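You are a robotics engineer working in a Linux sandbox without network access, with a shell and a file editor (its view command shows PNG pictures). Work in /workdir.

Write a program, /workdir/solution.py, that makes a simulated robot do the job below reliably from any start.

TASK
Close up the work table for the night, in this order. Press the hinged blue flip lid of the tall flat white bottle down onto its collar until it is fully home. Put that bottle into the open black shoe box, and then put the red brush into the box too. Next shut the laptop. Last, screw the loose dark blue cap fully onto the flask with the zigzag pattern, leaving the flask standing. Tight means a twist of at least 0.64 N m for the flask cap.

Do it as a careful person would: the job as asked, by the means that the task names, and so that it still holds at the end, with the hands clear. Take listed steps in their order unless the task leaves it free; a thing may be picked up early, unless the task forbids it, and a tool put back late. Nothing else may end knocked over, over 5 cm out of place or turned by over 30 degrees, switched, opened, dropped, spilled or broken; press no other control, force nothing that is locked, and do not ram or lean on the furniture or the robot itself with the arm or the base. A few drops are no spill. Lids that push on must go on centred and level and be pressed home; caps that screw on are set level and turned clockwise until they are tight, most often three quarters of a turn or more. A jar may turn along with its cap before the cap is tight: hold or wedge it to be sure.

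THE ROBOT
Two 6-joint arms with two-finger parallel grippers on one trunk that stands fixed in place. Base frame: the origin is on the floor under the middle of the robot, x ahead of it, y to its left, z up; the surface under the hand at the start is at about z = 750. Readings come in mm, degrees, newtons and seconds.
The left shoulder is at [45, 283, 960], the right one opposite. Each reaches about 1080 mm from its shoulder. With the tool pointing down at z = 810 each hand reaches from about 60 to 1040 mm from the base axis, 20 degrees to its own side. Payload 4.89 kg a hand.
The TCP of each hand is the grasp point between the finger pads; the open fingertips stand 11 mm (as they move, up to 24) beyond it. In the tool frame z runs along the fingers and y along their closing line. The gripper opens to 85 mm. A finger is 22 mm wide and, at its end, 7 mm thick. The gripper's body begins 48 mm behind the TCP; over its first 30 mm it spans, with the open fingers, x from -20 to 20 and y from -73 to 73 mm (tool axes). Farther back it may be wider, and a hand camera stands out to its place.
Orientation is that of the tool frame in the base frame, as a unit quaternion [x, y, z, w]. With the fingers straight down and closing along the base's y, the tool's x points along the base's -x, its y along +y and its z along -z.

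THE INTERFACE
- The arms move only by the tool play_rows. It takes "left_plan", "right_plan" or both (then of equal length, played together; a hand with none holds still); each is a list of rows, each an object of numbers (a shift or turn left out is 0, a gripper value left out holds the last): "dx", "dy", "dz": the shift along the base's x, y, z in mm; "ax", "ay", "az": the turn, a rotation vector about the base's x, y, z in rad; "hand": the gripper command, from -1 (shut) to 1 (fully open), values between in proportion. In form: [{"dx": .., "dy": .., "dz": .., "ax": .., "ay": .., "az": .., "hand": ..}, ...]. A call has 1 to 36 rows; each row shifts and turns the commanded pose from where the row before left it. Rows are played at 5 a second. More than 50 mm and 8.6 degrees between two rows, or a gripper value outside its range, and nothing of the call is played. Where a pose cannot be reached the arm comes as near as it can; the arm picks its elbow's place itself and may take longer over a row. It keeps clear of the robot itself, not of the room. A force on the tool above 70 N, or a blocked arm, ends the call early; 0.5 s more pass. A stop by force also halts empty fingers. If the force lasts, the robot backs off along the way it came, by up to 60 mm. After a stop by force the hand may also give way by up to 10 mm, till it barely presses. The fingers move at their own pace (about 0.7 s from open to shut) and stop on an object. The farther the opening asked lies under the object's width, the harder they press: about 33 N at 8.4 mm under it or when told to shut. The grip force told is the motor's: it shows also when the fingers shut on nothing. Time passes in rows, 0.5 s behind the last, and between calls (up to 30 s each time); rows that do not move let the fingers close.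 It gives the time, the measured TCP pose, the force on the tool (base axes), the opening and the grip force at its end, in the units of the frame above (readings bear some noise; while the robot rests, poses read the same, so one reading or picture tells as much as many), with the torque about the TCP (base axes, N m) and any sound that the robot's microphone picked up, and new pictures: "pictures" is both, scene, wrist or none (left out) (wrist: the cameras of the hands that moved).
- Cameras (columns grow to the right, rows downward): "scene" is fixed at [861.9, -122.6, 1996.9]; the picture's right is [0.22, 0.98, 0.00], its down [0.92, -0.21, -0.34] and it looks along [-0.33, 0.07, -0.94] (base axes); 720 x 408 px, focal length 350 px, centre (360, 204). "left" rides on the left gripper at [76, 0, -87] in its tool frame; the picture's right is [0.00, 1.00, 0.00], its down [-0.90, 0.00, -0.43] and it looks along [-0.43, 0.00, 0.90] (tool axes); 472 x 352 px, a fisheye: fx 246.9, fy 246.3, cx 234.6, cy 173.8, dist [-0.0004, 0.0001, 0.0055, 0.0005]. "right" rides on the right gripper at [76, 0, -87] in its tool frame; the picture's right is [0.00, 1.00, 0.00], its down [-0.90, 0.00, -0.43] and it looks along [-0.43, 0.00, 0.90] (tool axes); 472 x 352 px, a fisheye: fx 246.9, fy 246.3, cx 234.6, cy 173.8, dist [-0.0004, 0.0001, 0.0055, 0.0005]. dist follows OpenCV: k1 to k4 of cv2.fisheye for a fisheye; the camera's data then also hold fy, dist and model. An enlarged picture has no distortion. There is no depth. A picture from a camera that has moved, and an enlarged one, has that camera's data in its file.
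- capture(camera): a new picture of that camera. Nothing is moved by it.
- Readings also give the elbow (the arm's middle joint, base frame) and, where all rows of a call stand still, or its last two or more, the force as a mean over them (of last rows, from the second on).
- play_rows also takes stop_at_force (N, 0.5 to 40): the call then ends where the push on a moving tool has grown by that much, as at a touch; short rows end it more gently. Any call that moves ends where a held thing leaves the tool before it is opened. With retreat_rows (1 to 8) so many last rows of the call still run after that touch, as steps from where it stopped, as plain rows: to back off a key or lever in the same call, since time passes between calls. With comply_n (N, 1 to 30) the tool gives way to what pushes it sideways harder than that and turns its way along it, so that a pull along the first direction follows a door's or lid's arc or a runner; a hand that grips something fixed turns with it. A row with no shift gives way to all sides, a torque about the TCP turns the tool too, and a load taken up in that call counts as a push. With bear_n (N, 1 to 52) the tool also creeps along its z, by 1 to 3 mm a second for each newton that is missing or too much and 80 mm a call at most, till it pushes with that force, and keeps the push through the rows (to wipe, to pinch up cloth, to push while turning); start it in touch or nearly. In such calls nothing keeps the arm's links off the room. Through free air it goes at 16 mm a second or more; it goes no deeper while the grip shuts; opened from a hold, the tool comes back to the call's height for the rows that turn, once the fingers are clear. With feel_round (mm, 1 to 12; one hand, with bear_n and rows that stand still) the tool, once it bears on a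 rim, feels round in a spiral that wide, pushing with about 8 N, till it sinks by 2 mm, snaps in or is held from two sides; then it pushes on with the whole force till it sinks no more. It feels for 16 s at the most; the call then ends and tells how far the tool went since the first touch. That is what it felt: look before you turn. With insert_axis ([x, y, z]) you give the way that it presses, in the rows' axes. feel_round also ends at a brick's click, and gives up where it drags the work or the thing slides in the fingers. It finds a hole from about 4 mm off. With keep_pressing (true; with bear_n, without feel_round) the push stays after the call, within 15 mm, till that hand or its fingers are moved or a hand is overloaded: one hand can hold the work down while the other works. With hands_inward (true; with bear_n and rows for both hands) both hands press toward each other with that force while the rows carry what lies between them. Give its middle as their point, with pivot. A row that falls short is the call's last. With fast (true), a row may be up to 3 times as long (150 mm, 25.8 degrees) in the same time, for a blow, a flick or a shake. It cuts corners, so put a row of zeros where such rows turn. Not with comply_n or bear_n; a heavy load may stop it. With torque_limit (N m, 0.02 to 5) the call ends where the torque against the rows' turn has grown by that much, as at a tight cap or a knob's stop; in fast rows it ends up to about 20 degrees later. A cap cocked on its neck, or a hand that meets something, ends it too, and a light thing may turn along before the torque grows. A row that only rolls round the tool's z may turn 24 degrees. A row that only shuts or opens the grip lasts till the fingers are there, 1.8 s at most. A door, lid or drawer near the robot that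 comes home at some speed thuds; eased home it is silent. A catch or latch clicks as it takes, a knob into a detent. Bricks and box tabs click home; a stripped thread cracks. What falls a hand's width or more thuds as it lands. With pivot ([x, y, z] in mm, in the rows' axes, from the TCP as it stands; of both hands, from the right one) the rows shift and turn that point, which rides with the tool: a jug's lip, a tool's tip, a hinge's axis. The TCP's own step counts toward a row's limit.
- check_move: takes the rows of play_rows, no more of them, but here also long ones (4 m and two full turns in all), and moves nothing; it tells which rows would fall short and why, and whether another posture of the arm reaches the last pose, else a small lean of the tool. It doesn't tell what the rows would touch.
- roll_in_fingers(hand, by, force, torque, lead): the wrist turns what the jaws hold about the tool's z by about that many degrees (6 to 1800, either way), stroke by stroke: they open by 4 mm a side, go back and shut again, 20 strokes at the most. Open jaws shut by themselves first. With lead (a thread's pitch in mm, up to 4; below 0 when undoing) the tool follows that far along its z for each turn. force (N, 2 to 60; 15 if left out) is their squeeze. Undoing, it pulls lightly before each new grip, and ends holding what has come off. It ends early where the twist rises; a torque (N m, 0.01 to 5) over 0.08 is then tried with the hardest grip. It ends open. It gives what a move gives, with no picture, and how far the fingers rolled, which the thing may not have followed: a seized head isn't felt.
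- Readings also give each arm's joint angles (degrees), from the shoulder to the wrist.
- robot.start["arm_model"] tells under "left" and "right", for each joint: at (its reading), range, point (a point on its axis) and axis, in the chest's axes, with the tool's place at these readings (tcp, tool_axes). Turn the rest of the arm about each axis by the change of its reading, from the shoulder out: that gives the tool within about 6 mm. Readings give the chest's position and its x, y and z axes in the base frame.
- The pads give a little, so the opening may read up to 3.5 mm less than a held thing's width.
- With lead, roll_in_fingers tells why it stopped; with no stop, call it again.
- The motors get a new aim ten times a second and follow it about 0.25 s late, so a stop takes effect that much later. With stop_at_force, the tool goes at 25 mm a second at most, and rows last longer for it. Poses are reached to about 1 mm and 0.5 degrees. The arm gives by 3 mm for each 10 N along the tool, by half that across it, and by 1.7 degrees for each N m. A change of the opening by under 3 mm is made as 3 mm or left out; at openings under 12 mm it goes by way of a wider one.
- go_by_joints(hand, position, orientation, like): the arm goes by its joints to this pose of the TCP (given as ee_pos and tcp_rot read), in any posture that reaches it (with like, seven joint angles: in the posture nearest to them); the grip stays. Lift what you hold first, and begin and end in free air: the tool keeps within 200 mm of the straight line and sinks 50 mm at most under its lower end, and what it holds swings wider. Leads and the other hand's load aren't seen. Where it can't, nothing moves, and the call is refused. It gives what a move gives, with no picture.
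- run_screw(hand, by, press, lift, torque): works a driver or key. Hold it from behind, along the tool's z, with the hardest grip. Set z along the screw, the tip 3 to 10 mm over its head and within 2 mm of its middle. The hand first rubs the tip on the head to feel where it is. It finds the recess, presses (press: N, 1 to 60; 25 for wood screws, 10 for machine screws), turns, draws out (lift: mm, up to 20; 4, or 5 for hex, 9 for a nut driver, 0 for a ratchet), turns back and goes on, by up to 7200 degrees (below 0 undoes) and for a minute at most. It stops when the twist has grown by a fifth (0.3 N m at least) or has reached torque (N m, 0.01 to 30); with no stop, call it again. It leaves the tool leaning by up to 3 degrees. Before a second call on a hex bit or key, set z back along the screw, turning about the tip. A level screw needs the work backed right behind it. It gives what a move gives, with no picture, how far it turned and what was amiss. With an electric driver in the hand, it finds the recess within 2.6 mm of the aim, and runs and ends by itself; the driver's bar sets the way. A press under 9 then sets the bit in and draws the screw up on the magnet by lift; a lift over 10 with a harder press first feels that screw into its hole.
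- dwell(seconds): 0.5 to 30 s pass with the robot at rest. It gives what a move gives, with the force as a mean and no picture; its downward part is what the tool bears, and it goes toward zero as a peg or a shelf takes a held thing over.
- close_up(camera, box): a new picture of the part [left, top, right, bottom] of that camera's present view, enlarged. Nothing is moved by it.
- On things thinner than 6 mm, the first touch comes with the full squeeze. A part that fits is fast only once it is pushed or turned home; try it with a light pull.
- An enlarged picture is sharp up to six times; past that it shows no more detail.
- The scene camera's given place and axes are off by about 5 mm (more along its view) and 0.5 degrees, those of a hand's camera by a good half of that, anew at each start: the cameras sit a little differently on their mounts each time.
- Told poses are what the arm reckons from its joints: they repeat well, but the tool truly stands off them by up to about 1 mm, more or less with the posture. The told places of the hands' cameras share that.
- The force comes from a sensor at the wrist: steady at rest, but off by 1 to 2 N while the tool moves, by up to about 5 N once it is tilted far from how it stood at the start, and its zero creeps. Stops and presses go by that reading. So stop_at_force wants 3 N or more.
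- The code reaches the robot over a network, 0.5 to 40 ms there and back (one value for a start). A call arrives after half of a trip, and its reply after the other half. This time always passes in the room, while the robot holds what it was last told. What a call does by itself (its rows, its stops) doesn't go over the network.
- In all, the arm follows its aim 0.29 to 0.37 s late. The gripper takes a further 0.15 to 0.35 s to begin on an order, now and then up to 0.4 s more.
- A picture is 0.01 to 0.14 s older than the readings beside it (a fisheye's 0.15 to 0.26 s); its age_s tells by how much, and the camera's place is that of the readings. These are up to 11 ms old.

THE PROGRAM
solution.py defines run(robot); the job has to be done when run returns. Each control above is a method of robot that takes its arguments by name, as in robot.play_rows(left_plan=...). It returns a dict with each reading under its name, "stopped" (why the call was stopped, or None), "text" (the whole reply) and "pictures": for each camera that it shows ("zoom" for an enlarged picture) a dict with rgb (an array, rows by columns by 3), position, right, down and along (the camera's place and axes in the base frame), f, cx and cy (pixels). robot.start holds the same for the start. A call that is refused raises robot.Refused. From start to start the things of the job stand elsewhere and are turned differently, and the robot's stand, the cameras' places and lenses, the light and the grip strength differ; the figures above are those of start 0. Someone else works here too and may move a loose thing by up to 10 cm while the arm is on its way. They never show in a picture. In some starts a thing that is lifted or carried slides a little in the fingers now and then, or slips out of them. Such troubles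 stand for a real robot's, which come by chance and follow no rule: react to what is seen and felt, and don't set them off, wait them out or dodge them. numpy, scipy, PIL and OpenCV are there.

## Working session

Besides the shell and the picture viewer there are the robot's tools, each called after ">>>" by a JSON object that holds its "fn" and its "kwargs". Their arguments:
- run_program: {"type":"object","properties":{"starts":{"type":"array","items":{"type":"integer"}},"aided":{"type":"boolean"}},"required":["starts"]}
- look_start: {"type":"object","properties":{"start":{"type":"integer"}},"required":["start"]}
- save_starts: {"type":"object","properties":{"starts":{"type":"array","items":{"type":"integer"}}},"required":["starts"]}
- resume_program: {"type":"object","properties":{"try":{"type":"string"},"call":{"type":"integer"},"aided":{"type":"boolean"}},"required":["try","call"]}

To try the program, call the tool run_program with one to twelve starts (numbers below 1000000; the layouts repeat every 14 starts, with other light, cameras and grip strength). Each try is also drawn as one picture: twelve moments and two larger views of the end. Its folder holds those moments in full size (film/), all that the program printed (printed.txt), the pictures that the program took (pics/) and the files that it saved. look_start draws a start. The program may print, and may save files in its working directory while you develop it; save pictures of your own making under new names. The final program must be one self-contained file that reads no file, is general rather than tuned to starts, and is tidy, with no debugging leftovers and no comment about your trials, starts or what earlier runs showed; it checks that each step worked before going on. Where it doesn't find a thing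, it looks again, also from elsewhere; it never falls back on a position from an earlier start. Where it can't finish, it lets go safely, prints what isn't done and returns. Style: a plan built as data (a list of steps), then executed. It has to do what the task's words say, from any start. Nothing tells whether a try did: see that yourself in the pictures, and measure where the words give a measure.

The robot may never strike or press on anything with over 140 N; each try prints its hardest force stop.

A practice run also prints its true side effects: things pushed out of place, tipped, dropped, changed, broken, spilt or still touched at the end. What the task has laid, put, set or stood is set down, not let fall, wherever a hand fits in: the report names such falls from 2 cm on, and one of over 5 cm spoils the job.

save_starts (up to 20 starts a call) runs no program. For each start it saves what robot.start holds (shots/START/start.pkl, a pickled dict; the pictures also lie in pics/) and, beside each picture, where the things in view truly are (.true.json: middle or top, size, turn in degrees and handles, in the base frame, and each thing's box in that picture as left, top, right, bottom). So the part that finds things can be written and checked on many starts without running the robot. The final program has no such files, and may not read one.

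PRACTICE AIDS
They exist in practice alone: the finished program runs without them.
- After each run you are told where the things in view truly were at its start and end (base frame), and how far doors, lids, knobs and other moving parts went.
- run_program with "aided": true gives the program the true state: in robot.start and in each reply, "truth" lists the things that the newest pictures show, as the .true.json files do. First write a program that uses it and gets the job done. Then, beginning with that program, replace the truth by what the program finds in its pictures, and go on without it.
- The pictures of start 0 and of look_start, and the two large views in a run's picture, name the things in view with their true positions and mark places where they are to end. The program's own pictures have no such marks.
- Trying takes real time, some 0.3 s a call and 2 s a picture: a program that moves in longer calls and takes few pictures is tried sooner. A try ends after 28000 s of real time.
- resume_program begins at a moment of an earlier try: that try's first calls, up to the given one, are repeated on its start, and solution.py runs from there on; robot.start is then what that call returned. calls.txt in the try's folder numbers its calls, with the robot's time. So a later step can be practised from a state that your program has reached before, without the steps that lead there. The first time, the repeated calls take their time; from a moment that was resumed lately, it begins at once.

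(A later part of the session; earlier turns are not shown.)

```bash
cd /workdir; sed -n 860,1260p solution.py
```

```text
        along = unit(self.on_lid(place, angle, 1, 0) - self.on_lid(place, angle, 0, 0))
        lid = np.vstack([ring(self.on_lid(place, angle, 19.6, above), 19.6, along, heading(place[2] + 90)) for above in (-1.5, 8)])
        return [(collar, blue), (lid, blue)]

    def move_to(self, place):
        shut = place[3] < self.SHUT and self.place is not None  # a shut lid does not show which way the bottle faces
        super().move_to([*place[:2], self.place[2], 0] if shut else [*place[:3], min(place[3], self.WIDE_OPEN)])

    def grasps(self):
        """Across the flat faces: best slantwise on the body, where a slide does no harm, else from above."""
        found = [(-30, (180 * UP, pointing(yaw))) for yaw in (90, -90)]
        for yaw, lean in itertools.product((90, -90), (45, 58, -45, -58)):
            found.append((-0.15 * abs(lean) + 7 - 3 * (lean > 0), (136 * UP - math.copysign(6, lean) * heading(yaw), pointing(yaw, lean))))
        return found

    def balls(self):
        lid = self.on_lid(np.zeros(3), max(self.place[3], 0), 20, -10) - TABLE * UP
        return np.array([*self.BODY, (*lid, 24)])

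    def berths(self, box):
        """Places in the box: across either end."""
        return [(*(box.position + along * heading(box.place[2]))[:2], box.place[2] + way) for along in (-112, -100, 100, 112) for way in (0, 180)]


class FallenBottle(Portable):
    """The bottle on one of its flat faces; it is set down upright. Place: x and y of its middle, the direction of its lid."""

    name, colours = "fallen bottle", {blue: 5, milky: 1}
    level, patch, round_patch = TABLE + 30, (36, 36), True
    extent, steps, distance = 215, (4, 4, 3), 280
    enough = 0.2
    widths, slide, least_lift = (70, 83), 40, 115
    top_spots, press = [(-15, 0, 46), (-50, 0, 46), (20, 0, 46)], 13

    def __init__(self, upright):
        super().__init__()
        self.upright = upright

    def guesses(self, x, y, yaw):
        return [(*(np.array([x, y, 0]) - 101 * heading(way))[:2], way) for way in range(0, 360, 10)]

    def lying(self, place):
        return at(place, TABLE + 23) - 100 * heading(place[2]), turn(UP, place[2]) @ turn([0, 1, 0], 90)

    def frame(self, place=None):
        return self.lying(self.place) if place is None else super().frame(place)

    def put_at(self, place):
        self.place, self.upright.place = None, np.array([*place, 0])

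    def find(self, views, region=None):
        """Its collar may reach out over the table's edge."""
        def widened(points):
            return region(points) | np.any([region(points + by) for by in ring(np.zeros(3), 60, count=8)], axis=0)

        return super().find(views, region and widened)

    def shown_by(self, view):
        """No view from the grip's distance does: the bottle fills it and passes for the table's white."""
        return False

    def pieces(self, place, eye):
        body = np.vstack([ring(np.array([0, y, z]), 22) for y in (-17, 17) for z in (2, 138)] + [ring(191 * UP, 17.5)])
        collar = np.vstack([ring(z * UP, 17.5) for z in (194, 212)])
        origin, axes = self.lying(place)
        pieces = [(origin + body[body[:, 0] < 3] @ axes.T, milky), (origin + collar @ axes.T, blue)]
        return pieces if (eye - origin) @ axes[:, 2] > 192 else pieces[::-1]

    def grasps(self):
        """Across the whole width by the middle of its weight, slantwise so that the hand can also hold it upright."""
        return [(-0.1 * lean, (np.array([1.5, 0, 98]), rot)) for lean in (55, 68, 80) for rot in (pointing(0, lean), pointing(180, -lean))]

    def balls(self):
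        return np.array(Bottle.BODY, float)


class Box(Thing):
    """Place: x, y, the direction of its length."""

    name, colours = "box", {brown: 1}
    level, patch = TABLE + 116, (305, 185)
    extent, steps, distance = 230, (6, 6, 3), 380
    enough = 0.25  # a bottle that lies in it hides much of its floor
    home = None  # its place before a fall of the bottle, until it is back there

    def guesses(self, x, y, yaw):
        return [(x, y, yaw)]

    def pieces(self, place, eye):
        axes = heading(place[2]), heading(place[2] + 90), UP
        return [(block(at(place, self.level), axes, (-152, 152), (-92, 92), (0,)), brown)]

    def posts(self):
        axes = heading(self.place[2]), heading(self.place[2] + 90), UP
        corners = block(self.position, axes, (-157, 157), (-97, 97), (0,))[[0, 1, 3, 2, 0]]
        return np.vstack([row_of_posts(a, b, 5) for a, b in zip(corners, corners[1:])])

    def beyond(self, points, place=None):
        """How far points lie outside the box's walls, seen from above."""
        place = self.place if place is None else place
        offsets = np.abs((points[..., :2] - place[:2]) @ turn(UP, place[2])[:2, :2])
        return (offsets - np.array(self.patch) / 2).max(axis=-1)

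    def contains(self, thing):
        return self.beyond(placed(thing.balls(), thing.frame())).max() < 0


class Brush(Portable):
    """Place: x and y of the middle of its length, the direction of its head, and 1 if it lies on its back, else 0."""

    name, colours = "brush", {red: 1, dark: 0.7}
    level, patch = TABLE + 38, (80, 36)
    extent, steps, tries, distance = 120, (4, 4, 4, 0), 3, 340
    enough = 0.25  # its bristles are less red than its back
    opening, widths, standoff, backs_out = 54, (22, 44), 100, True
    top_spots, press = [*itertools.product((32, 55, 80), (0, -9, 9), (39,)), (10, 0, 35)], 5

    def guesses(self, x, y, yaw):
        return [(*(np.array([x, y, 0]) - 54 * heading(way))[:2], way, over) for way in (yaw, yaw + 180) for over in (0, 1)]

    def pieces(self, place, eye):
        origin, axes = at(place, TABLE + 38 * place[3]), (heading(place[2]), heading(place[2] + 90), -UP if place[3] else UP)
        handle = np.vstack([block(origin, axes, (-4,), (-9, 9), (22, 32)), block(origin, axes, (-55,), (-8, 8), (10, 20))])
        return [(handle, dark), (block(origin, axes, (-3, 22), (-10, 10), (26, 34)), red),
                (block(origin, axes, (20, 95), (-17.5, 17.5), (27, 37)), red)]

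    def grasps(self):
        found = []
        for along, lean, yaw in itertools.product((45, 65, 84), (0, 13, 22, 31), (0, 180)):
            bonus = -0.1 * lean - 0.08 * (along - 45)
            found.append((bonus, (np.array([along, 0, 36.0]), turn([0, 1, 0], lean) @ pointing(yaw))))
        return found

    def balls(self):
        head = [(x, 0, 21, 19) for x in (35, 56, 77)]
        return np.array(head + [(x, 0, 30 + 0.22 * x, 11) for x in range(-86, 20, 20)], float)

    def berths(self, box):
        """Places in the box: along its length."""
        return [(*(box.position + along * heading(box.place[2]))[:2], box.place[2] + way)
                for along in (-47, -39, -30, -15, 15, 30, 39, 47) for way in (0, 180)]


class Laptop(Thing):
    """Place: x and y of the middle of its hinge, the direction in which the lid shuts, the lid's angle."""

    name, colours = "laptop", {dark: 1, pale: 0.3}
    level, patch = TABLE + 16, (312, 217)
    extent, steps, tries, distance = 300, (8, 8, 3, 8), 6, 450
    OPEN = 112
    least = 95  # the lid's least angle until it has been pushed; from above it is hard to tell from a shut one

    def guesses(self, x, y, yaw):
        ways = [way for way in (yaw - 90, yaw + 90) if self.place is None or abs(wrap(way - self.place[2])) < 90]
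        return [(*(np.array([x, y, 0]) - 108 * heading(way))[:2], way, lid) for way in ways for lid in (110, 55, 0) if lid >= self.least]

    def move_to(self, place):
        super().move_to([*place[:3], max(place[3], self.least)])

    def middle(self, place):
        return at(place, self.level + 40) + 60 * heading(place[2])

    def vantages(self, bearing):
        """From behind, where an open lid shows its dark back; the lit screen looks too much like the table."""
        return [[(self.place[2] + turned, *slant) for slant in ((32, 60), (24, 60), (40, 0))] for turned in range(-45, 46, 15)]

    def lid_axes(self, place, angle):
        """Directions along the lid, along the hinge and out of the lid's back."""
        lifted = turn(heading(place[2] - 90), angle)
        return lifted @ heading(place[2]), heading(place[2] + 90), lifted @ UP

    def pieces(self, place, eye):
        hinge, lid = at(place, self.level), self.lid_axes(place, max(place[3], self.least))
        screen = [(block(hinge, lid, (25, 205), (-147, 147), (0,)), pale)] if (eye - hinge) @ lid[2] < -40 else []
        return [(block(hinge, self.lid_axes(place, 0), (-4, 213), (-155, 155), (-12, -2)), dark),
                (block(hinge, lid, (0, 215), (-155, 155), (0, 4)), dark)] + screen

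    def posts(self):
        rows = []
        for angle, out in itertools.product((0, self.place[3]), range(10, 215, 28)):
            along, across, _ = self.lid_axes(self.place, angle)
            rows.append(row_of_posts(*(self.position + 10 * UP + out * along + side * across for side in (-148, 148)), 14))
        return np.vstack(rows)


class Flask(Thing):
    """Place: x, y."""

    name, colours = "flask", {black: 1, not_black: 0.3}
    level, patch, round_patch = TABLE + 200, (58, 58), True
    extent, steps, distance, standoff = 90, (4, 4), 260, 130
    enough = 0.5
    opening, widths = WIDEST, (68, 78)
    MOUTH = 30.9

    def pieces(self, place, eye):
        body = np.vstack([ring(at(place, self.level - 90), 35), ring(at(place, self.level), 41)])
        return [(body, not_black), (ring(at(place, self.level), 29.5), black)]

    def posts(self):
        return np.array([[*self.position, 38]])

    def mouth(self, view):
        """The middle of the mouth, from the inner edge of its bright rim in one enlarged view; None if unclear."""
        centre, radii = self.position, np.arange(20, 41, 0.1)
        spokes = ring(np.zeros(3), 1, count=90)
        for _ in range(2):
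            grey = view.sample(view.grey, centre + spokes[:, None] * radii[:, None])
            rise = ndimage.gaussian_filter1d(np.log(grey + 0.25), 3, axis=1, order=1)
            peaks = (rise == ndimage.maximum_filter1d(rise, 15, axis=1)) & (rise > 0.5 * rise.max(axis=1, keepdims=True))
            edge = centre + spokes * radii[peaks.argmax(axis=1), None]
            circle = optimize.least_squares(lambda c, edge=edge: np.hypot(*(edge[:, :2] - c[:2]).T) - c[2],
                                            [*centre[:2], self.MOUTH], loss="cauchy", f_scale=0.3)
            centre = at(circle.x, self.level)
        if (np.abs(circle.fun) < 0.5).mean() < 0.6 or abs(circle.x[2] - self.MOUTH) > 2.5:
            return None
        return view.origin + (centre - view.origin) * self.MOUTH / circle.x[2]


class Cap(Portable):
    """Place: x, y."""

    name, colours = "cap", {navy: 1, inky: 0.5}
    level, patch, round_patch = TABLE + 23, (66, 66), True
    extent, steps, distance = 60, (4, 4), 260
    opening, widths = WIDEST, (60, 70)
    turned = 0.0  # degrees by which it has been screwed on

    def pieces(self, place, eye):
        bottom, top = (ring(at(place, z), 32.5) for z in (self.floor + 1, self.level - 1))
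        return [(np.vstack([bottom, top]), inky), (top, navy)]

    def rest_on(self, place, floor):
        self.place, self.floor, self.level, self.turned = np.array(place[:2]), floor, floor + 23, 0.0

    def grasps(self):
        return [(0, (21.5 * UP, pointing(yaw))) for yaw in range(0, 360, 30)]

    def balls(self):
        return np.column_stack([ring(11.5 * UP, 22, count=8), np.full(8, 12)])


# --------------------------------------------------------------------------- looking and moving about

class Rack:
    """The drying rack by the table's right edge: a leaning pink leg, and a towel that overhangs the table."""

    LEAN = np.array([-0.02, 0.05, 1.0])

    def __init__(self):
        self.foot = np.array([490, -630, TABLE])  # until it is seen, as near as it can stand to the arm

    def find(self, views):
        feet = grid((380, -850), (700, -560), 6, TABLE)
        legs = [feet + height * self.LEAN for height in range(0, 400, 50)]
        votes = sum(view.sample(view.share(pink) * view.seen, points) for view in views for points in legs)
        if votes.max() > 6:
            self.foot = feet[votes > 0.85 * votes.max()].mean(axis=0)

    def posts(self):
        top = self.foot + 900 * UP
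        return np.vstack([[*(top + [-10, 25, 0]), 35], row_of_posts(top + [230, 105, 0], top + [650, 105, 0], 45)])


class Bowl:
    """The wash bowl next to the brush, whose shiny sides do not show in a height map; it is found by its round rim."""

    RIM, RADIUS = TABLE + 96, 112

    def __init__(self):
        self.middle = None

    def find(self, views, cell=3):
        points = grid(*WORK_AREA, cell, self.RIM)
        trust = [view.sample(view.seen, points) * view.steepness(points) ** 4 for view in views]
        seen = sum(weight * edges(view, points) for weight, view in zip(trust, views)) / (sum(trust) + 0.05)
        reach = self.RADIUS // cell + 3
        offsets = grid((-reach, -reach), (reach + 1, reach + 1), 1, 0) @ [cell, cell * 1j, 0]
        rim = np.exp(-((np.abs(offsets) - self.RADIUS) / 2) ** 2 + 2j * np.angle(offsets))
        votes = (cv2.filter2D(seen.real, -1, rim.real) + cv2.filter2D(seen.imag, -1, rim.imag)) / np.abs(rim).sum()
        if votes.max() > 0.4:
            self.middle = points.reshape(-1, 3)[votes.argmax()]

    def posts(self):
        return np.zeros((0, 4)) if self.middle is None else np.array([[*self.middle, self.RADIUS + 1]])


class Pump(Thing):
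    """The foam bottle next to the brush, whose nozzle does not show in a height map. Place: x, y, the direction of the nozzle."""

    name, colours = "pump", {gleaming: 2, milky: 1}
    level, patch, round_patch = TABLE + 169, (24, 24), True
    extent, steps, enough = 130, (3, 3, 15), 0.25

    def guesses(self, x, y, yaw):
        return [(x, y, way) for way in range(0, 360, 20)]

    def middle(self, place):
        return at(place, TABLE + 110)

    def pieces(self, place, eye):
        body = np.vstack([ring(at(place, TABLE + z), radius) for z, radius in ((5, 21), (105, 21), (138, 17))])
        nozzle = block(at(place, self.level), (heading(place[2]), heading(place[2] + 90), UP), (0, 28), (-4, 4), (0,))
        return [(body, milky), (ring(at(place, self.level), 12), gleaming), (nozzle, gleaming)]

    def posts(self):
        if self.place is None:
            return np.zeros((0, 4))
        parts = (0, -28, 24), (0, 2, 16), (17, 2, 9), (25, 2, 9)
        return np.array([[*(self.position + out * heading(self.place[2]) + above * UP), radius] for out, above, radius in parts])


class Bench:
    """What is known of the table, with the looks that keep it up to date and the moves that rely on it."""

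    SURVEY = [(400, 400), (400, 130), (640, 130), (770, 130), (610, 350)]  # places of the left hand, mirrored for the right

    def __init__(self, robot):
        self.rig = Rig(robot)
        self.arms = self.rig.arms
        self.things = [Box(), Bottle(), Brush(), Laptop(), Flask(), Cap()]
        self.box, self.bottle, self.brush, self.laptop, self.flask, self.cap = self.things
        self.fallen = FallenBottle(self.bottle)
        unknown = grid((400, WORK_AREA[0][1]), WORK_AREA[1], 80, TABLE + 260).reshape(-1, 3)
        self.clutter = np.column_stack([unknown, np.full(len(unknown), 60)])
        self.rack, self.bowl, self.pump = Rack(), Bowl(), Pump()
        self.overview, self.accounted = [], None  # the last survey's views, and the known things' posts at that time
        self.inland, self.spare = None, None  # how far each cell of the work area lies from the table's edge, and from the clutter

    def obstacles(self, *without):
        """Posts of the known things that stand on and by the table, and posts of the clutter."""
        skipped = [*without, *(arm.held for arm in self.arms if arm.grasp is not None)]
        known = [thing.posts() for thing in (*self.things, self.fallen) if thing.place is not None and thing not in skipped]
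        return np.vstack([self.rack.posts(), self.bowl.posts(), *known]), np.vstack([self.clutter, self.pump.posts()])

    def on_table_or_box(self, points):
        return (looked_up(self.inland, points) > 10) | (self.box.place is not None and self.box.beyond(points) < 0)

    def go(self, arm, goal, step=40.0):
        """Take a hand to a pose through free air; the other arm steps aside unless it holds something."""
        if arm.other.held is None:
            self.park(arm.other)
        self.travel(arm, goal, step)

    def travel(self, arm, goal, step=40.0):
        poses = arm.find_route(arm.pose, goal, self.obstacles(), arm.other.body())
        if poses is None:
            raise Failed(f"the {arm.name} arm has no free way")
        self.traverse(arm, poses, step)

    def traverse(self, arm, poses, step):
        """Follow a route; if something unseen is in the way, go back and keep off that spot afterwards."""
        route = [arm.pose, *poses]
        if arm.follow(poses, step):
            return
        if arm.stopped_by("force") or arm.stopped_by("blocked"):
            self.clutter = np.vstack([self.clutter, [*(arm.pose[0] + 50 * UP), 70]])
            nearest = int(np.argmin([np.linalg.norm(position - arm.pose[0]) for position, _ in route]))
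            arm.follow(route[:max(nearest, 1)][::-1], 15)
        raise Failed(f"the {arm.name} arm was stopped on its way")

    def park(self, arm):
        if np.linalg.norm(arm.pose[0] - arm.parking[0]) > 20:
            self.travel(arm, arm.parking)

    def picture(self, arm):
        self.rig.call("dwell", seconds=0.5)
        picture = self.rig.call("capture", camera=arm.name)["pictures"][arm.name]
        return View(picture, np.vstack([each.body() for each in self.arms]))

    def close_up(self, arm, view, point, radius):
        """An enlarged, unmasked picture of what lies round a point of the hand's present view."""
        half = view.focal[0] * radius / np.linalg.norm(point - view.origin)
        middle = np.clip(view.project(point), half, np.array(view.seen.shape[::-1]) - half)
        box = [int(edge) for edge in (*(middle - half), *(middle + half))]
        picture = self.rig.call("close_up", camera=arm.name, box=box)["pictures"]["zoom"]
        return View(picture, [])

    def survey(self, things, shift=0):
        """Look over the whole table with both hands; find the things and map the clutter. Returns those not seen."""
        views = []
        for arm in sorted(self.arms, key=lambda arm: np.linalg.norm(arm.pose[0] - arm.parking[0]), reverse=True):
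            if arm.held is None:
                for x, y in self.SURVEY:
                    pose = np.array([x - shift, (y - shift) * arm.outward, TABLE + 410]), pointing(-shift / 2 * arm.outward)
                    if arm.room([pose], self.obstacles(), WIDEST, other=arm.other.resting()).min() > MARGIN:
                        self.go(arm, pose)
                        arm.open(WIDEST)
                        views.append(self.picture(arm))
        missing = [self.box] if self.box in things and not self.box.find(views, anywhere) else []
        points, (outline, tops) = grid(*WORK_AREA, CELL, TABLE), heights(views)
        table = ndimage.binary_opening(outline == TABLE, iterations=6)
        if self.box.place is not None:  # it can hide a whole corner of the table, and overhang it a little
            table |= self.box.beyond(points) < -55
        table = cv2.fillConvexPoly(np.zeros(table.shape, np.uint8), cv2.convexHull(cv2.findNonZero(table.astype(np.uint8))), 1)
        self.inland = depth_within(table)
        self.rack.find(views)
        self.bowl.find(views)
        self.pump.find(views, self.on_table_or_box)
        missing += [thing for thing in things if thing is not self.box and not thing.find(views, self.on_table_or_box)]
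        self.overview, self.accounted = views, self.obstacles()[0]
```

```bash
cd /workdir; sed -n 1260,1660p solution.py
```

```text
        self.overview, self.accounted = views, self.obstacles()[0]
        self.clutter = self.clutter_of(outline, tops)
        covered = sum(view.sample(view.share(bare), points) for view in views) < 1.5
        covered[covered] = (cdist(points[covered][:, :2], self.accounted[:, :2]) > self.accounted[:, 3] + 20).all(axis=1)
        self.spare = depth_within(table & ~ndimage.binary_opening(covered, np.ones((2, 2))))
        return missing

    def clutter_of(self, outline, tops):
        """Posts for whatever two height maps show on the table besides the known things."""
        tops = ndimage.maximum_filter(np.where(tops > TABLE + 90, outline, tops), 2)
        cells = (tops > TABLE + 30) & (self.inland > 25) & (np.indices(tops.shape) % 2 == 0).all(axis=0)
        posts = np.column_stack([grid(*WORK_AREA, CELL, TABLE)[cells][:, :2], tops[cells], np.where(tops[cells] > TABLE + 140, 14, 7)])
        known = np.vstack([self.accounted, self.obstacles()[0], self.pump.posts()[:1]])
        reach = known[:, 3] + np.where(known[:, 2] > TABLE + 60, 30, 14)
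        posts = posts[(cdist(posts[:, :2], known[:, :2]) > reach).all(axis=1)]
        return posts if self.box.place is None else posts[self.box.beyond(posts) > 50]

    def refine_clutter(self, thing, views):
        """Map the clutter round a thing anew, with close views added."""
        self.bowl.find(self.overview + views)
        if self.pump.place is not None and apart(self.pump.place, thing.place) < 200:
            self.pump.find(self.overview + views)
        old, new = self.clutter, self.clutter_of(*heights(self.overview + views))
        far, near = (cdist(posts[:, :2], [thing.place[:2]])[:, 0] for posts in (old, new))
        self.clutter = np.vstack([old[far > 130], new[near <= 130]])

    def viewpoints(self, arm, thing, hidden):
        """Up to three poses, turned well apart, from which a hand's camera sees the thing, freely or partly hidden."""
        middle, poses = thing.middle(thing.place), []
        obstacles, screens = self.obstacles(), self.obstacles(thing)[0]
        other = arm.other.resting()
        for side in thing.vantages(arm.bearing(middle)):
            for yaw, lean, farther in side:
                rot = pointing(yaw, lean)
                eye = middle - (thing.distance + farther) * rot @ unit([-0.25, 0, 1])
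                sight = np.column_stack([np.linspace(eye, middle + 30 * unit(eye - middle), 16), np.full(16, 12)])
                pose = eye - rot @ arm.camera, rot
                free = arm.reaches([pose], 14) and arm.room([pose], obstacles, WIDEST, other=other).min() >= MARGIN
                if free and (hidden or gap_to_posts(sight, screens) > 0):
                    poses.append(pose)
                    break
        poses = [poses[k] for k in sorted({0, len(poses) // 2, len(poses) - 1})] if poses else []
        return poses[::-1] if poses and np.trace(poses[-1][1].T @ arm.pose[1]) > np.trace(poses[0][1].T @ arm.pose[1]) else poses

    def views_of(self, thing):
        """Pictures of a thing's place from close by, taken with the nearer hand that has room there."""
        idle = sorted((arm for arm in self.arms if arm.held is None), key=lambda arm: apart(arm.model.base, thing.place))
        views = []
        for hidden, arm in itertools.product((False, True), idle):
            for pose in self.viewpoints(arm, thing, hidden):
                self.go(arm, pose)
                arm.open(WIDEST)
                views.append(self.picture(arm))
            if views:
                break
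        return views

    def look_at(self, thing):
        """Find the thing anew from close by; if it is not there, look over the table for it."""
        for attempt in range(5):
            views, was = self.views_of(thing), thing.position
            found = bool(views) and thing.find(views)
            if found and apart(was, thing.place) < 40 and any(thing.still_there(view) for view in views[-1:]):
                return views
            if not found and attempt:
                self.survey([thing], 25 * (attempt - 1))
        thing.lost = True
        raise Failed(f"the {thing.name} cannot be seen clearly")

    def confirm(self, arm, thing, tolerance=11.0):
        """Make sure, just before a touch, that the thing is where it was seen; less strictly where views from so close have misled."""
        view = self.picture(arm)
        alarms = sum(apart(position, thing.place) < 6 for position in thing.missed_at)
        if alarms < 2 and thing.shown_by(view) and not thing.still_there(view, tolerance * (1 + alarms)):
            thing.missed_at.append(thing.position)
            thing.find([view])
            raise Failed(f"the {thing.name} is no longer where it was")

    def rating(self, arm, poses, opening, *without, load=None, other=None):
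        """How much room a hand has in these poses; minus infinity if it would touch something."""
        posts, others = self.obstacles(*without)
        obstacles = posts, others[others[:, 2] > TABLE + 75]
        known, clutter = arm.room(poses, obstacles, opening, load, arm.other.resting() if other is None else other)
        if known < 3 or clutter < 0:
            return -math.inf
        slack = min(arm.model.slack(arm.model.solve(*pose)) for pose in poses)
        stretch = max(apart(poses[0][0], arm.model.base) - 650, 0)
        tried = sum(any(alike(pose, shunned) for pose in poses) for shunned in arm.shunned)
        free = min(2 * known, MARGIN) + min(3 * clutter - 2 * MARGIN, MARGIN) + 0.1 * min(known, clutter)
        return free + 0.2 * min(slack, 30) - 0.04 * stretch - 60 * tried


def ranked(choices):
    """The possible ones among (rating, ...) tuples, best first."""
    return sorted((choice for choice in choices if choice[0] > -math.inf), key=lambda choice: -choice[0])


def best(choices, what):
    """The choice with the highest rating, without that."""
    choices = ranked(choices)
    if not choices:
        raise Failed(f"there is no room to {what}")
    return choices[0][1:]


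# --------------------------------------------------------------------------- picking up and setting down

def grip(bench, arm, thing, pose, eyes=None, sign=None):
    """From the standoff feel the way to a pose, looking at each stage whether the thing is still there, and shut the jaws on it."""
    start = arm.pose
    try:
        for distance in np.linspace(thing.standoff, 0, math.ceil(thing.standoff / 34) + 1)[1:]:
            bench.confirm(eyes or arm, sign or thing)
            if distance == 0 and thing is bench.fallen:  # the jaws hardly pass it, so their tips centre it first
                arm.squeeze()
                arm.open(thing.opening)
            if not arm.follow([backed(pose, distance)], 10, stop_at_force=4):
                arm.shunned.append(pose)
                raise Failed(f"the fingers met something on their way to the {thing.name}")
        bench.confirm(eyes or arm, sign or thing)
        if not thing.widths[0] <= arm.squeeze() <= thing.widths[1]:
            raise Failed(f"the jaws shut to {arm.opening:.0f} mm, not on the {thing.name}")
    except Failed:
        arm.open(thing.opening)
        arm.follow([start], 15)
        raise


def lift(bench, arm, thing, grasp):
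    """Lift the gripped thing clear."""
    pose = composed(thing.frame(), grasp)
    arm.holds(thing, grasp)
    way = [backed(pose, 10), backed(pose, thing.standoff)] if thing.backs_out and pose[1][2, 2] > -0.99 else [raised(pose, 10)]
    if arm.follow(way[:1], 5):
        arm.follow([*way[1:], clear_above(bench, arm, way[-1], thing.least_lift)], 20)
    still_held(arm)


def pick(bench, arm, thing, grasp):
    """Take the thing with a grasp given in its frame."""
    pose = composed(thing.frame(), grasp)
    arm.open(thing.opening)
    bench.go(arm, backed(pose, thing.standoff))
    grip(bench, arm, thing, pose)
    lift(bench, arm, thing, grasp)


def still_held(arm):
    """Raise Failed if the jaws have lost their load, and note where it was last."""
    thing = arm.held
    if not thing.widths[0] <= arm.opening <= thing.widths[1]:
        position, axes = composed(arm.pose, inverse(arm.grasp))
        thing.put_at([*position[:2], azimuth(axes[:, 1]) - 90][:len(thing.place)])
        thing.lost = True
        arm.holds(None)
        arm.open(thing.release)
        raise Failed(f"the {thing.name} slipped out of the fingers")


def clear_above(bench, arm, pose, least=30):
    """The lowest pose straight above at which hand and load have the full margin to the known things."""
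    poses = [raised(pose, height) for height in range(least, 260, 15)]
    gaps = [arm.room([each], bench.obstacles(), arm.opening, arm.load)[0] for each in poses]
    return poses[int(np.argmax(np.minimum(gaps, MARGIN + 5)))]


def can_carry(bench, arm, thing, grasp, place):
    """Whether there is a free way to a place for a thing that the hand holds or is about to take."""
    taken = arm.held is thing
    arm.holds(thing, grasp)
    start = arm.pose if taken else clear_above(bench, arm, composed(thing.frame(), grasp), thing.least_lift)
    goal = clear_above(bench, arm, composed(thing.frame(place), grasp))
    poses = arm.direct_route(start, goal, bench.obstacles(), arm.other.resting())
    if not taken:
        arm.holds(None)
    return poses is not None


def carry(bench, arm, goal):
    """Take the held thing to a pose; it stays low over the bare table for as much of the way as it can."""
    def free(pose):
        over_table = (looked_up(bench.spare, placed(arm.load, pose)) > 25).all()
        return over_table and arm.room([pose], bench.obstacles(), arm.opening, arm.load, arm.other.body()).min() >= MARGIN

    start = arm.pose
    low = list(itertools.takewhile(free, arm.route(start, (at(goal[0], start[0][2]), goal[1]), 0)))
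    try:
        if start[0][2] < goal[0][2] and low and arm.reaches([start, *low]):
            if arm.direct_route(low[-1], goal, bench.obstacles(), arm.other.body()):
                bench.traverse(arm, low, 28)
        bench.go(arm, goal, 28)
    finally:
        still_held(arm)


def set_down(arm, place):
    """From above a place, lower the held thing until it stands, let go and draw back."""
    thing = arm.held
    pose = composed(thing.frame(place), arm.grasp)
    above = arm.pose
    if above[0][2] > pose[0][2] + 20:
        arm.follow([raised(pose, 20)], 10, stop_at_force=4)
        still_held(arm)
    stands = arm.touch(raised(pose, -12), 3, 4)
    still_held(arm)
    if arm.pose[0][2] > pose[0][2] + (thing.slide + 15 if stands else 0):
        arm.shunned.append(pose)
        arm.follow([above], 15)
        still_held(arm)
        raise Failed(f"the {thing.name} could not be lowered all the way")
    arm.open(thing.release)
    arm.holds(None)
    if place is not None:
        thing.put_at(place)
    arm.follow([backed(arm.pose, thing.standoff)], 15)


def rate_place(bench, arm, thing, grasp, place, other=None):
    pose = composed(thing.frame(place), grasp)
    load = placed(thing.balls(), inverse(grasp))
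    if not arm.reaches([raised(pose, height) for height in range(0, 201, 40)]):
        return -math.inf
    drawn_back = bench.rating(arm, [backed(pose, thing.standoff), raised(pose, 110)], thing.release, thing, other=other)
    return min(bench.rating(arm, [pose], thing.release, thing, load=load, other=other), drawn_back)


def free_places(bench, thing):
    """Places on the bare table with room all round, nearest first."""
    points = sorted(grid(*WORK_AREA, CELL, TABLE)[::5, ::5][bench.spare[::5, ::5] > 30], key=lambda point: apart(point, thing.place))
    posts = np.vstack(bench.obstacles(thing))
    turns = [[thing.place[2] + turned] for turned in (0, -45, 45, -90, 90, -135, 135, 180)] if len(thing.place) > 2 else [[]]
    for point, direction in itertools.product(points, turns):
        place = (*point[:2], *direction)
        balls = placed(thing.balls(), thing.frame(place))
        roomy = (looked_up(bench.spare, balls) > 30) & (looked_up(bench.inland, balls) > 50) & (bench.box.beyond(balls, bench.box.home) > 50)
        if roomy.all() and gap_to_posts(balls, posts) >= 35:
            yield place


def from_above(arm, thing):
    """A few ways (bonus, arm, grasp) to take a thing with the fingers straight down."""
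    upright = [grasp for _, grasp in thing.grasps() if grasp[1][2, 2] < -0.99]
    return [(0, arm, grasp) for grasp in upright[::max(len(upright) // 4, 1)]]


def rate_again(bench, thing, place, ways, other=None):
    """How easily the thing could be taken from a place in one of some ways."""
    return max((bonus + rate_place(bench, arm, thing, grasp, place, arm.other.parked if other is None else other)
                for bonus, arm, grasp in ways), default=0)


def resting_place(bench, arm, thing, grasp, ways=None):
    """A free place of the table to which a hand can carry the thing and where it is easy to take again, or None."""
    places, choices = list(free_places(bench, thing)), []
    for place in places[::len(places) // 200 * 2 + 1]:
        rating = rate_place(bench, arm, thing, grasp, place) - 0.03 * apart(place, thing.place)
        if rating > -math.inf:
            choices.append((rating + max(rate_again(bench, thing, place, ways or from_above(arm, thing)), -200), place))
    return next((place for _, place in ranked(choices)[:12] if can_carry(bench, arm, thing, grasp, place)), None)


def put_down(bench, arm, place):
    """Carry the held thing to a place of the table, or with None back to where it came from, and set it down."""
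    pose = composed(arm.held.frame(place), arm.grasp)
    carry(bench, arm, clear_above(bench, arm, pose, int(np.clip(arm.pose[0][2] - pose[0][2], 30, arm.held.slide + 15))))
    set_down(arm, place)


def lay_down(bench, arm, ways=None):
    put_down(bench, arm, resting_place(bench, arm, arm.held, arm.grasp, ways))


def rated_grasps(bench, thing):
    """(rating, arm, grasp) of the ways to take a thing, best first."""
    found = []
    for arm, (bonus, grasp) in itertools.product(bench.arms, thing.grasps()):
        pose = composed(thing.frame(), grasp)
        poses = [backed(pose, distance) for distance in (0, thing.standoff / 2, thing.standoff)]
        if bench.rating(arm, [pose], thing.widths[1], thing) > -math.inf:  # nothing else gets between the jaws
            found.append((bonus + bench.rating(arm, poses, thing.opening, thing), arm, grasp))
    return ranked(found)


def rated_berths(bench, arm, thing, grasp):
    """(rating, place) in the box, best first; places far from the things that are still to be handled are preferred."""
    later = [other.place for other in (bench.brush, bench.flask) if other is not thing]
    return ranked((rate_place(bench, arm, thing, grasp, berth) + 0.02 * min(apart(berth, place) - 400 for place in later)
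                   + 0.1 * (apart(berth, bench.box.place) - thing.off_middle), berth)
                  for berth in thing.berths(bench.box))


def ways_out(bench, thing):
    """(rating, shifts) of straight ways over the table that lead the thing to where a hand fits round it."""
    posts, (origin, axes) = np.vstack(bench.obstacles(thing)), thing.frame()
    hands = [placed(gripper_balls(thing.opening), grasp) for _, grasp in thing.grasps()[:4]]
    for turned, distance in itertools.product(range(-180, 180, 10), (20, 40, 70, 100, 130, 160, 190)):
        shifts = np.linspace(0, distance, 7)[:, None] * heading(thing.place[2] + turned)
        gaps = [gap_to_posts(placed(thing.balls(), (origin + shift, axes)), posts) for shift in shifts]
        squeezed = max(min(gaps[0], 10) - min(gaps), 0)
        if squeezed < 15 and looked_up(bench.inland, thing.position + shifts).min() > 80:
            room = max(gap_to_posts(placed(hand, (origin + shifts[-1], axes)), posts) for hand in hands)
            yield min(gaps[-1], MARGIN) + room - 3 * squeezed - 0.1 * abs(turned) - 0.05 * distance, shifts


def rated_presses(bench, thing):
    """(rating, arm, pose) of the ways to put the shut fingertips on a lying thing, best first."""
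    found, leans = [], (0, -2, 2, -15, 15, -25, 25)  # leaning fingers press with an edge
    for arm, (along, aside, height), yaw, lean in itertools.product(bench.arms, thing.top_spots, (90, -90, 0, 180), leans):
        spot, rot = composed((at(thing.place, TABLE), turn(UP, thing.place[2])), ([along, aside, height], pointing(yaw, lean)))
        pose = spot - rot @ [11 * np.sign(lean), 0, fingertip(0)], rot
        found.append((bench.rating(arm, [pose, backed(pose, 70)], 0, thing) - 0.4 * abs(lean) - 0.3 * abs(aside), arm, pose))
    return ranked(found)


def draw_out(bench, thing):
    """Press the shut fingertips on a lying thing and slide it over the table to where there is room to grip it."""
    ways, choices = ranked(ways_out(bench, thing)), []
    for rating, arm, (position, rot) in rated_presses(bench, thing)[:40]:
        for gain, shifts in ways:
            poses = [(position + shift, rot) for shift in shifts]
            room = bench.rating(arm, poses, 0, thing)
            if room > -math.inf:
                choices.append((gain + (rating + room) / 2, arm, poses))
                break
    arm, poses = best(choices, f"slide the {thing.name} out")
    bench.go(arm, backed(poses[0], 120))
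    arm.squeeze()
    try:
        if not arm.touch(backed(poses[0], -10), 4, 3) or arm.pose[0][2] > poses[0][0][2] + 8:
            arm.shunned.append(poses[0])
            raise Failed(f"the fingers did not come down on the {thing.name}")
        arm.shift(poses[-1][0] - poses[0][0], 5, bear_n=thing.press, insert_axis=[0, 0, -1], stop_at_force=thing.press + 7)
        thing.place[:2] += (arm.pose[0] - poses[0][0])[:2]
    finally:
        arm.follow([backed(arm.pose, 120)], 15)


def ways_to_take(bench, thing):
    """Look at the thing and rate its grasps; where it lies too cramped for all of them, slide it out first."""
    for slides_left in (2, 1, 0):
        bench.refine_clutter(thing, bench.look_at(thing))
        grasps = rated_grasps(bench, thing)
        if not slides_left or not thing.top_spots or any(each[0] > CRAMPED for each in grasps):
            return grasps
        draw_out(bench, thing)


def into_box(bench, thing, ways):
    """(rating, arm, grasp, berth) for some ways to take a thing, marked down as they lack room in the box; best first."""
    return ranked((rating + 3 * min(room - ROOMY, 0), arm, grasp, berth)
                  for rating, arm, grasp in ways for room, berth in rated_berths(bench, arm, thing, grasp)[:2])


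def move_aside(bench, thing, grasps):
    """Move the thing to a free place where a grasp that suits the box has room; False if there is no such place."""
    wanted = into_box(bench, thing, [(bonus, arm, grasp) for arm in bench.arms for bonus, grasp in thing.grasps()])
    for arm in dict.fromkeys(arm for _, arm, _ in grasps):
        grasp = next(grasp for _, hand, grasp in grasps if hand is arm)
        place = resting_place(bench, arm, thing, grasp, [way[:3] for way in wanted[:8]])
        if place is not None:
            pick(bench, arm, thing, grasp)
            put_down(bench, arm, place)
            return True
    return False


def put_in_box(bench, thing):
    """Put a thing into the box; first move it aside if no grasp suits both where it is and the box."""
    if thing.lost and is_in_box(bench, thing):
        return
    bench.look_at(bench.box)
    for moves in range(3):
        grasps = ways_to_take(bench, thing)
        if not grasps and bench.box.contains(thing):
            return
        way = next((way for way in into_box(bench, thing, grasps[:16]) if can_carry(bench, way[1], thing, *way[2:])), None)
        roomy = way and way[0] > grasps[0][0] - thing.patience - 30 * moves
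        if roomy or moves == 2 or not move_aside(bench, thing, grasps):
            break
    if way is None:
        raise Failed(f"there is no room to take the {thing.name} into the box")
    _, arm, grasp, berth = way
    pick(bench, arm, thing, grasp)
    carry(bench, arm, clear_above(bench, arm, composed(thing.frame(berth), grasp)))
    set_down(arm, berth)


def is_in_box(bench, thing):
    bench.look_at(bench.box)
    bench.look_at(thing)
    return bench.box.contains(thing)


def slide_box(bench, place):
    """Pinch one of the box's walls and slide it to a place."""
    box, choices = bench.box, []
    frames = [(at(each, TABLE), turn(UP, each[2])) for each in np.linspace(box.place, place, 7)]
    for arm, (x, y), flip in itertools.product(bench.arms, ((0, 91), (0, -91), (151, 0), (-151, 0)), (0, 180)):
        poses = [composed(frame, (np.array([x, y, 112.0]), pointing(flip + 90 * bool(x)))) for frame in frames]
        choices.append((bench.rating(arm, [raised(poses[0], 80), *poses], 40, box), arm, poses))
    arm, poses = best(choices, "grip the box")
```

```bash
cd /workdir; sed -n 1660,2060p solution.py
```

```text
    arm, poses = best(choices, "grip the box")
    bench.go(arm, raised(poses[0], 80))
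    arm.open(40)
    try:
        if not arm.follow(poses[:1], 10, stop_at_force=4):
            raise Failed("the fingers met something on their way to the box's wall")
        arm.squeeze()
        arm.follow(poses[1:], 5, stop_at_force=15)
        box.move_to(place)
    finally:
        arm.open(40)
        arm.shift(80 * UP, 15)


def undo_fall(bench):
    """Find the lost bottle, stand it up if it lies, and slide the box back if the bottle has pushed it."""
    bottle, fallen, box = bench.bottle, bench.fallen, bench.box
    box.home, fallen.place = box.place if box.home is None else box.home, None
    for shift in (0, 30, 60):
        missing = bench.survey([box, bottle, bench.brush, fallen], shift)
        if bottle not in missing or fallen not in missing:
            break
    else:
        raise Failed("the bottle cannot be found")
    if bottle in missing:
        bottle.place = None
        arm, grasp = best(ways_to_take(bench, fallen), "take the fallen bottle")
        pick(bench, arm, fallen, grasp)
        lay_down(bench, arm)
        if bottle.place is None:
            raise Failed("there is no room to stand the bottle up")
    fallen.place = None
    for _ in range(3):
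        bench.look_at(box)
        turned = wrap(box.home[2] - box.place[2], 180)
        if apart(box.home, box.place) < 25 and abs(turned) < 12:
            break
        slide_box(bench, [*box.home[:2], box.place[2] + turned])
    box.home, bottle.lost = None, False
    if not flip_lid_is_shut(bench):
        shut_flip_lid(bench)


# --------------------------------------------------------------------------- the two lids

def shut_flip_lid(bench):
    """Tip the lid over with the flat side of the shut fingers, then press it home."""
    bottle = bench.bottle
    bench.look_at(bottle)
    forward = heading(bottle.place[2])

    def behind_lid(angle):
        """A lid that leans back meets the fingers with its rim, else their tips meet its back."""
        back, rim = (bottle.on_lid(bottle.place, angle, out, 8) for out in (32, 43))
        return at(rim if angle > 90 else back, back[2] + fingertip(0)) - 11 * forward

    points = [behind_lid(angle) for angle in np.linspace(max(bottle.place[3], Bottle.SHUT) + 10, 18, 8)]
    points[0] -= 6 * forward
    choices = []
    for arm, (bonus, way) in itertools.product(bench.arms, ((5, 180), (0, 0))):
        poses = [(point, pointing(bottle.place[2] + way)) for point in [points[0] + 60 * UP, *points]]
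        choices.append((bonus + bench.rating(arm, poses, 0, bottle), arm, poses))
    arm, poses = best(choices, "reach the flip lid")
    bench.go(arm, poses[0])
    bench.confirm(arm, bottle)
    arm.squeeze()
    try:
        if not arm.follow(poses[1:2], 10, stop_at_force=4):
            raise Failed("the fingers met something behind the flip lid")
        bench.confirm(arm, bottle)
        arm.follow(poses[2:], 4)
        if arm.shift(-22 * UP, 2, stop_at_force=4):
            raise Failed("the fingers found no lid to press")
        arm.play([{"dx": 0.0}] * 8, bear_n=36)
        above = arm.pose[0][2] - fingertip(0) - (bottle.level + 10)
    finally:
        arm.follow([(at(arm.pose[0], poses[0][0][2]), arm.pose[1])], 15)
    print(f"  the flip lid was pressed down to {above:+.1f} mm from home")
    if abs(above) > 2.5:
        raise Failed("the flip lid did not go home")


def flip_lid_is_shut(bench):
    bench.look_at(bench.bottle)
    return bench.bottle.place[3] < Bottle.SHUT


def shut_laptop(bench):
    """Push the back of the lid along its arc with the shut fingers, and press it down at the end."""
    laptop = bench.laptop
    bench.look_at(laptop)

    def pose(angle, out, aside, last_lean):
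        along, across, back = laptop.lid_axes(laptop.place, angle)
        lean = np.interp(angle, [0, 70], [last_lean, 0])
        rot = pointing(laptop.place[2], lean)
        edge = [-11 * math.tanh((angle - lean) / 10), 0, fingertip(0)]
        return laptop.position + out * along + aside * across + 6 * back - rot @ edge, rot

    choices = []
    for arm, out, aside, last_lean in itertools.product(bench.arms, (190, 160), (0, -50, 50, -100, 100), (25, 40)):
        poses = [pose(angle, out, aside, last_lean) for angle in np.linspace(max(laptop.place[3], laptop.OPEN) + 16, 7, 13)]
        poses.insert(0, raised(poses[0], 85))
        choices.append((bench.rating(arm, poses, 0, laptop) - 0.03 * abs(aside) + 0.1 * out, arm, poses))
    arm, poses = best(choices, "reach the laptop's lid")
    bench.go(arm, poses[0])
    bench.confirm(arm, laptop, 18)
    arm.squeeze()
    laptop.least = 0
    try:
        if not arm.follow(poses[1:2], 10, stop_at_force=5) or not arm.follow(poses[2:], 10, stop_at_force=25):
            raise Failed("the hand met something while it pushed the laptop's lid")
        arm.shift(-45 * UP, 3, stop_at_force=10)
        above = placed(gripper_balls(0), arm.pose)[:, 2].min() - 7 - (TABLE + 24)
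    finally:
        arm.shift(60 * UP, 15)
    print(f"  the laptop's lid was pressed down to {above:+.1f} mm from shut")
    if not -3 < above < 6:
        raise Failed("the laptop's lid did not come down onto its base")
    laptop.place[3] = 0


def laptop_is_shut(bench):
    bench.look_at(bench.laptop)
    return bench.laptop.place[3] < 12


# --------------------------------------------------------------------------- the flask's cap

def beside_mouth(bench, arm):
    """Poses half a turn round the flask from which the camera looks down into the mouth; there is room at the first and the last."""
    flask, choices = bench.flask, []
    for first in (-80, -105, -130, -55):
        yaws = arm.bearing(flask.position) + first + np.linspace(0, 180, 5)
        poses = [(flask.position + 70 * heading(yaw) + 70 * UP, pointing(yaw)) for yaw in yaws]
        room = min(bench.rating(arm, [pose, raised(pose, 60)], WIDEST, flask, bench.cap, other=arm.other.parked) for pose in poses[::4])
        choices.append((room - 0.4 * abs(first + 80), poses))
    return max(choices, key=lambda choice: choice[0])[1]


def stroke(arm, flask, height=25):
    """Poses on the cap through one clockwise stroke of the wrist."""
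    return [(flask.position + height * UP, pointing(arm.bearing(flask.position) + turned)) for turned in range(100, -121, -20)]


def rated_holds(bench, holder):
    """(rating, holder, pose) of the ways to hold the flask from the side, out of the way of the hand that turns."""
    flask, turner = bench.flask, holder.other
    turns, looks = stroke(turner, flask)[::2], beside_mouth(bench, turner)
    turning = min(bench.rating(turner, [pose, raised(pose, 60)], WIDEST, flask, bench.cap) for pose in turns + looks[::4])
    if turning == -math.inf:
        return []
    swept = np.vstack([turner.balls(pose, WIDEST) for pose in turns + looks if turner.reaches([pose])])
    over_cap = np.array([[*bench.cap.place, TABLE + 400, 90]])
    found = []
    for yaw, lean in itertools.product(range(0, 360, 10), (68, 60)):
        pose = backed((at(flask.place, TABLE + 110), pointing(yaw, lean)), 3)
        poses = [backed(pose, distance) for distance in np.linspace(0, flask.standoff, 4)]
        rating = bench.rating(holder, poses, WIDEST, flask, other=swept) + 0.3 * lean + turning
        if rating > -math.inf:
            rating += 0.3 * max(gap_to_posts(holder.balls(pose, WIDEST), over_cap), 0)
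        found.append((rating - 0.03 * apart(turner.model.base, bench.cap.place), holder, pose))
    return found


def hold_flask(bench, holder, pose):
    """Grip the flask while the other hand's camera watches it from above."""
    flask = bench.flask
    holder.open(WIDEST)
    bench.travel(holder, backed(pose, flask.standoff))
    grip(bench, holder, flask, pose, holder.other, bench.cap if bench.cap.floor > TABLE else flask)
    holder.holds(flask)


def release_flask(holder):
    holder.open(WIDEST)
    holder.follow([backed(holder.pose, holder.held.standoff)], 15)
    holder.holds(None)


def measure_mouth(bench, arm):
    """Look into the flask from two opposite sides; its true middle lies between the two sightings."""
    flask, sightings = bench.flask, []
    for pose in beside_mouth(bench, arm)[::4]:
        bench.go(arm, pose)
        sightings.append(flask.mouth(bench.close_up(arm, bench.picture(arm), flask.position, 55)))
        if sightings[-1] is None or apart(sightings[-1], flask.place) > 12:
            raise Failed("the flask's mouth cannot be seen clearly")
    flask.move_to(np.mean(sightings, axis=0)[:2])


def take_cap(bench, arm):
    """Grip the cap twice, a quarter turn apart if there is room, so that it lies centred between the fingers, and lift it."""
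    cap, choices = bench.cap, []
    for (_, grasp), quarter in itertools.product(cap.grasps(), (90, -90, 45, -45, 0)):
        poses = [composed(cap.frame(), (grasp[0], turn(UP, quarter * part) @ grasp[1])) for part in (1, 0.5, 0)]
        wrist = abs(wrap(azimuth(-poses[-1][1][:, 0]) - arm.bearing(cap.position) - 100))
        bonus = 0.5 * abs(quarter) - 0.03 * wrist
        choices.append((bonus + bench.rating(arm, [backed(poses[0], cap.standoff), *poses], WIDEST, cap), poses, grasp))
    poses, grasp = best(choices, "take the cap")
    bench.go(arm, backed(poses[0], cap.standoff))
    grip(bench, arm, cap, poses[0])
    arm.open(WIDEST)
    arm.follow(poses[1:])
    arm.squeeze()
    lift(bench, arm, cap, grasp)


def set_cap_on(bench, arm):
    """Lower the held cap onto the mouth."""
    flask = bench.flask
    carry(bench, arm, stroke(arm, flask, 62)[0])
    arm.follow(stroke(arm, flask, 48)[:1], 7)
    still_held(arm)
    arm.settle(stroke(arm, flask, 48)[0], 0.3)
    touched = arm.touch(stroke(arm, flask, 12)[0], 2, 5)
    still_held(arm)
    if not touched:
        raise Failed("the cap did not come down on the flask")
    arm.holds(None)
    bench.cap.rest_on(flask.place, flask.level)


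def wind(arm, cap, degrees, rows, **options):
    """Turn the gripped cap clockwise and count how far; True if nothing stopped the hand."""
    before = arm.pose[1][:, 0]
    free = arm.play([{"az": -math.radians(degrees / rows)}] * rows, **options)
    cap.turned += degrees / 2 + wrap(-angle_about(UP, before, arm.pose[1][:, 0]) - degrees / 2)
    return free


def regrip(bench, arm):
    """Open the jaws, swing the wrist back to the beginning of a stroke and grip the cap again."""
    poses = stroke(arm, bench.flask)
    arm.open(WIDEST)
    arm.follow(poses[int(np.argmax([np.trace(pose[1].T @ arm.pose[1]) for pose in poses]))::-1])
    zero = arm.twist()
    if not bench.cap.widths[0] <= arm.squeeze() <= bench.cap.widths[1]:
        raise Failed(f"the jaws shut to {arm.opening:.0f} mm, not on the cap")
    return zero


def tighten(arm, cap, zero, twist, degrees):
    """Turn the cap slowly by some degrees at most; True if it resisted with that twist."""
    wind(arm, cap, degrees, 30, torque_limit=max(twist - (arm.twist() - zero), 0.1))
    return arm.stopped_by("torque")


def turn_cap(bench, arm):
    """Run the cap down stroke by stroke until it resists, then tighten it; returns the highest twist that it met."""
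    cap, met = bench.cap, 0.0
    for _ in range(5):
        free = wind(arm, cap, 220, 36, bear_n=6, torque_limit=SEATED)
        zero = regrip(bench, arm)
        if not free:
            met = SEATED
            if any(tighten(arm, cap, zero, TIGHT, 18) for _ in range(3)):
                return SNUG if tighten(arm, cap, zero, SNUG, 10) else TIGHT
        if cap.turned > 600 and not met:
            break
    return met


def take_cap_off(bench, arm):
    """Turn a badly seated cap back and lift it off, unless it holds fast."""
    cap = bench.cap
    arm.open(WIDEST)
    arm.follow(stroke(arm, bench.flask))
    arm.squeeze()
    wind(arm, cap, -220, 36)
    if arm.shift(40 * UP, 4, stop_at_force=8):
        cap.rest_on(cap.place, TABLE)
        arm.holds(cap, (21.5 * UP, arm.pose[1]))


def find_cap(bench):
    """Look at the cap; one that was lost over the flask may have stayed on its mouth."""
    cap, flask = bench.cap, bench.flask
    if cap.lost and apart(cap.place, flask.place) < 30:
        cap.rest_on(flask.place, flask.level)
        views = bench.views_of(cap)
        if not views or not cap.find(views) or apart(cap.place, flask.place) > 15:
            cap.rest_on(flask.place, TABLE)
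    cap.lost = False
    bench.refine_clutter(cap, bench.look_at(cap))


def screw_cap_on(bench):
    """One hand holds the flask; the other sets the cap on and turns it tight."""
    flask, cap = bench.flask, bench.cap
    find_cap(bench)
    on_flask = cap.floor > TABLE
    if on_flask:
        flask.move_to(cap.place)
    else:
        bench.refine_clutter(flask, bench.look_at(flask))
    holder, pose = best([hold for arm in bench.arms for hold in rated_holds(bench, arm)], "hold the flask and turn the cap")
    arm, ways = holder.other, from_above(holder.other, cap)
    if not on_flask and rate_again(bench, cap, cap.place, ways) < 30:
        mover, grasp = best(rated_grasps(bench, cap), "take the cap")
        pick(bench, mover, cap, grasp)
        lay_down(bench, mover, ways)
        bench.look_at(cap)
    bench.go(arm, beside_mouth(bench, arm)[0])
    hold_flask(bench, holder, pose)
    if on_flask:
        bench.go(arm, stroke(arm, flask, 25 + cap.standoff)[0])
        grip(bench, arm, cap, stroke(arm, flask)[0])
    else:
        measure_mouth(bench, arm)
        if rate_again(bench, cap, cap.place, ways, holder.body()) < 30:  # the holding arm makes way while the cap is fetched
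            release_flask(holder)
        take_cap(bench, arm)
        set_cap_on(bench, arm)
    try:
        if holder.held is None:
            hold_flask(bench, holder, pose)
        twist = turn_cap(bench, arm)
        if not twist or cap.turned < 200:
            take_cap_off(bench, arm)
            raise Failed("the cap did not run onto its thread")
    finally:
        if arm.held is None:
            arm.open(WIDEST)
            arm.shift(60 * UP, 15)
    release_flask(holder)
    if twist < TIGHT:
        raise Failed("the cap is not tight")
    print(f"  the cap met a twist of {twist} N m after {cap.turned:.0f} degrees")


def cap_is_on(bench):
    bench.look_at(bench.cap)
    return bench.cap.floor > TABLE and apart(bench.cap.place, bench.flask.place) < 15


# --------------------------------------------------------------------------- the plan

def find_everything(bench):
    missing = bench.things
    for shift in (0, 30, 60):
        missing = missing and bench.survey(missing, shift)
    if missing:
        raise Failed("not found: " + ", ".join(thing.name for thing in missing))


def let_go(bench):
    """Empty the hands: the flask stays where it stands, anything else is laid down."""
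    for arm in bench.arms:
        if arm.held is bench.flask:
            release_flask(arm)
    for arm in bench.arms:
        if arm.held is not None:
            lay_down(bench, arm)


def clear_hands(bench):
    for arm in sorted(bench.arms, key=lambda arm: -arm.pose[0][2]):
        bench.park(arm)


Step = collections.namedtuple("Step", "task act check")

PLAN = [
    Step("find the things on the table", find_everything, None),
    Step("press the bottle's flip lid home", shut_flip_lid, flip_lid_is_shut),
    Step("put the bottle into the box", lambda bench: put_in_box(bench, bench.bottle), lambda bench: is_in_box(bench, bench.bottle)),
    Step("put the brush into the box", lambda bench: put_in_box(bench, bench.brush), lambda bench: is_in_box(bench, bench.brush)),
    Step("shut the laptop", shut_laptop, laptop_is_shut),
    Step("screw the cap onto the flask", screw_cap_on, cap_is_on),
    Step("take the hands clear", clear_hands, None),
]


def carry_out(bench, step):
    """Attempt a step until its check passes; True if it did."""
    for attempt in range(ATTEMPTS):
        try:
            let_go(bench)
            if attempt % 4 == 3 and bench.overview:  # the map of the clutter may be at fault
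                bench.survey([], 4 * attempt)
            if bench.bottle.lost and step is not PLAN[-1]:
                undo_fall(bench)
            step.act(bench)
            if step.check is None or step.check(bench):
                return True
            print("  the check shows that it is not done")
        except (Failed, bench.rig.robot.Refused) as trouble:
            print(f"  {trouble}")
    return False


def run(robot):
    bench = Bench(robot)
    for number, step in enumerate(PLAN):
        print(f"{number + 1}. {step.task}")
        if not carry_out(bench, step):
            carry_out(bench, PLAN[-1])
            print("Not done: " + "; ".join(each.task for each in PLAN[number:-1] or PLAN[-1:]))
            return
    print("Done.")
```

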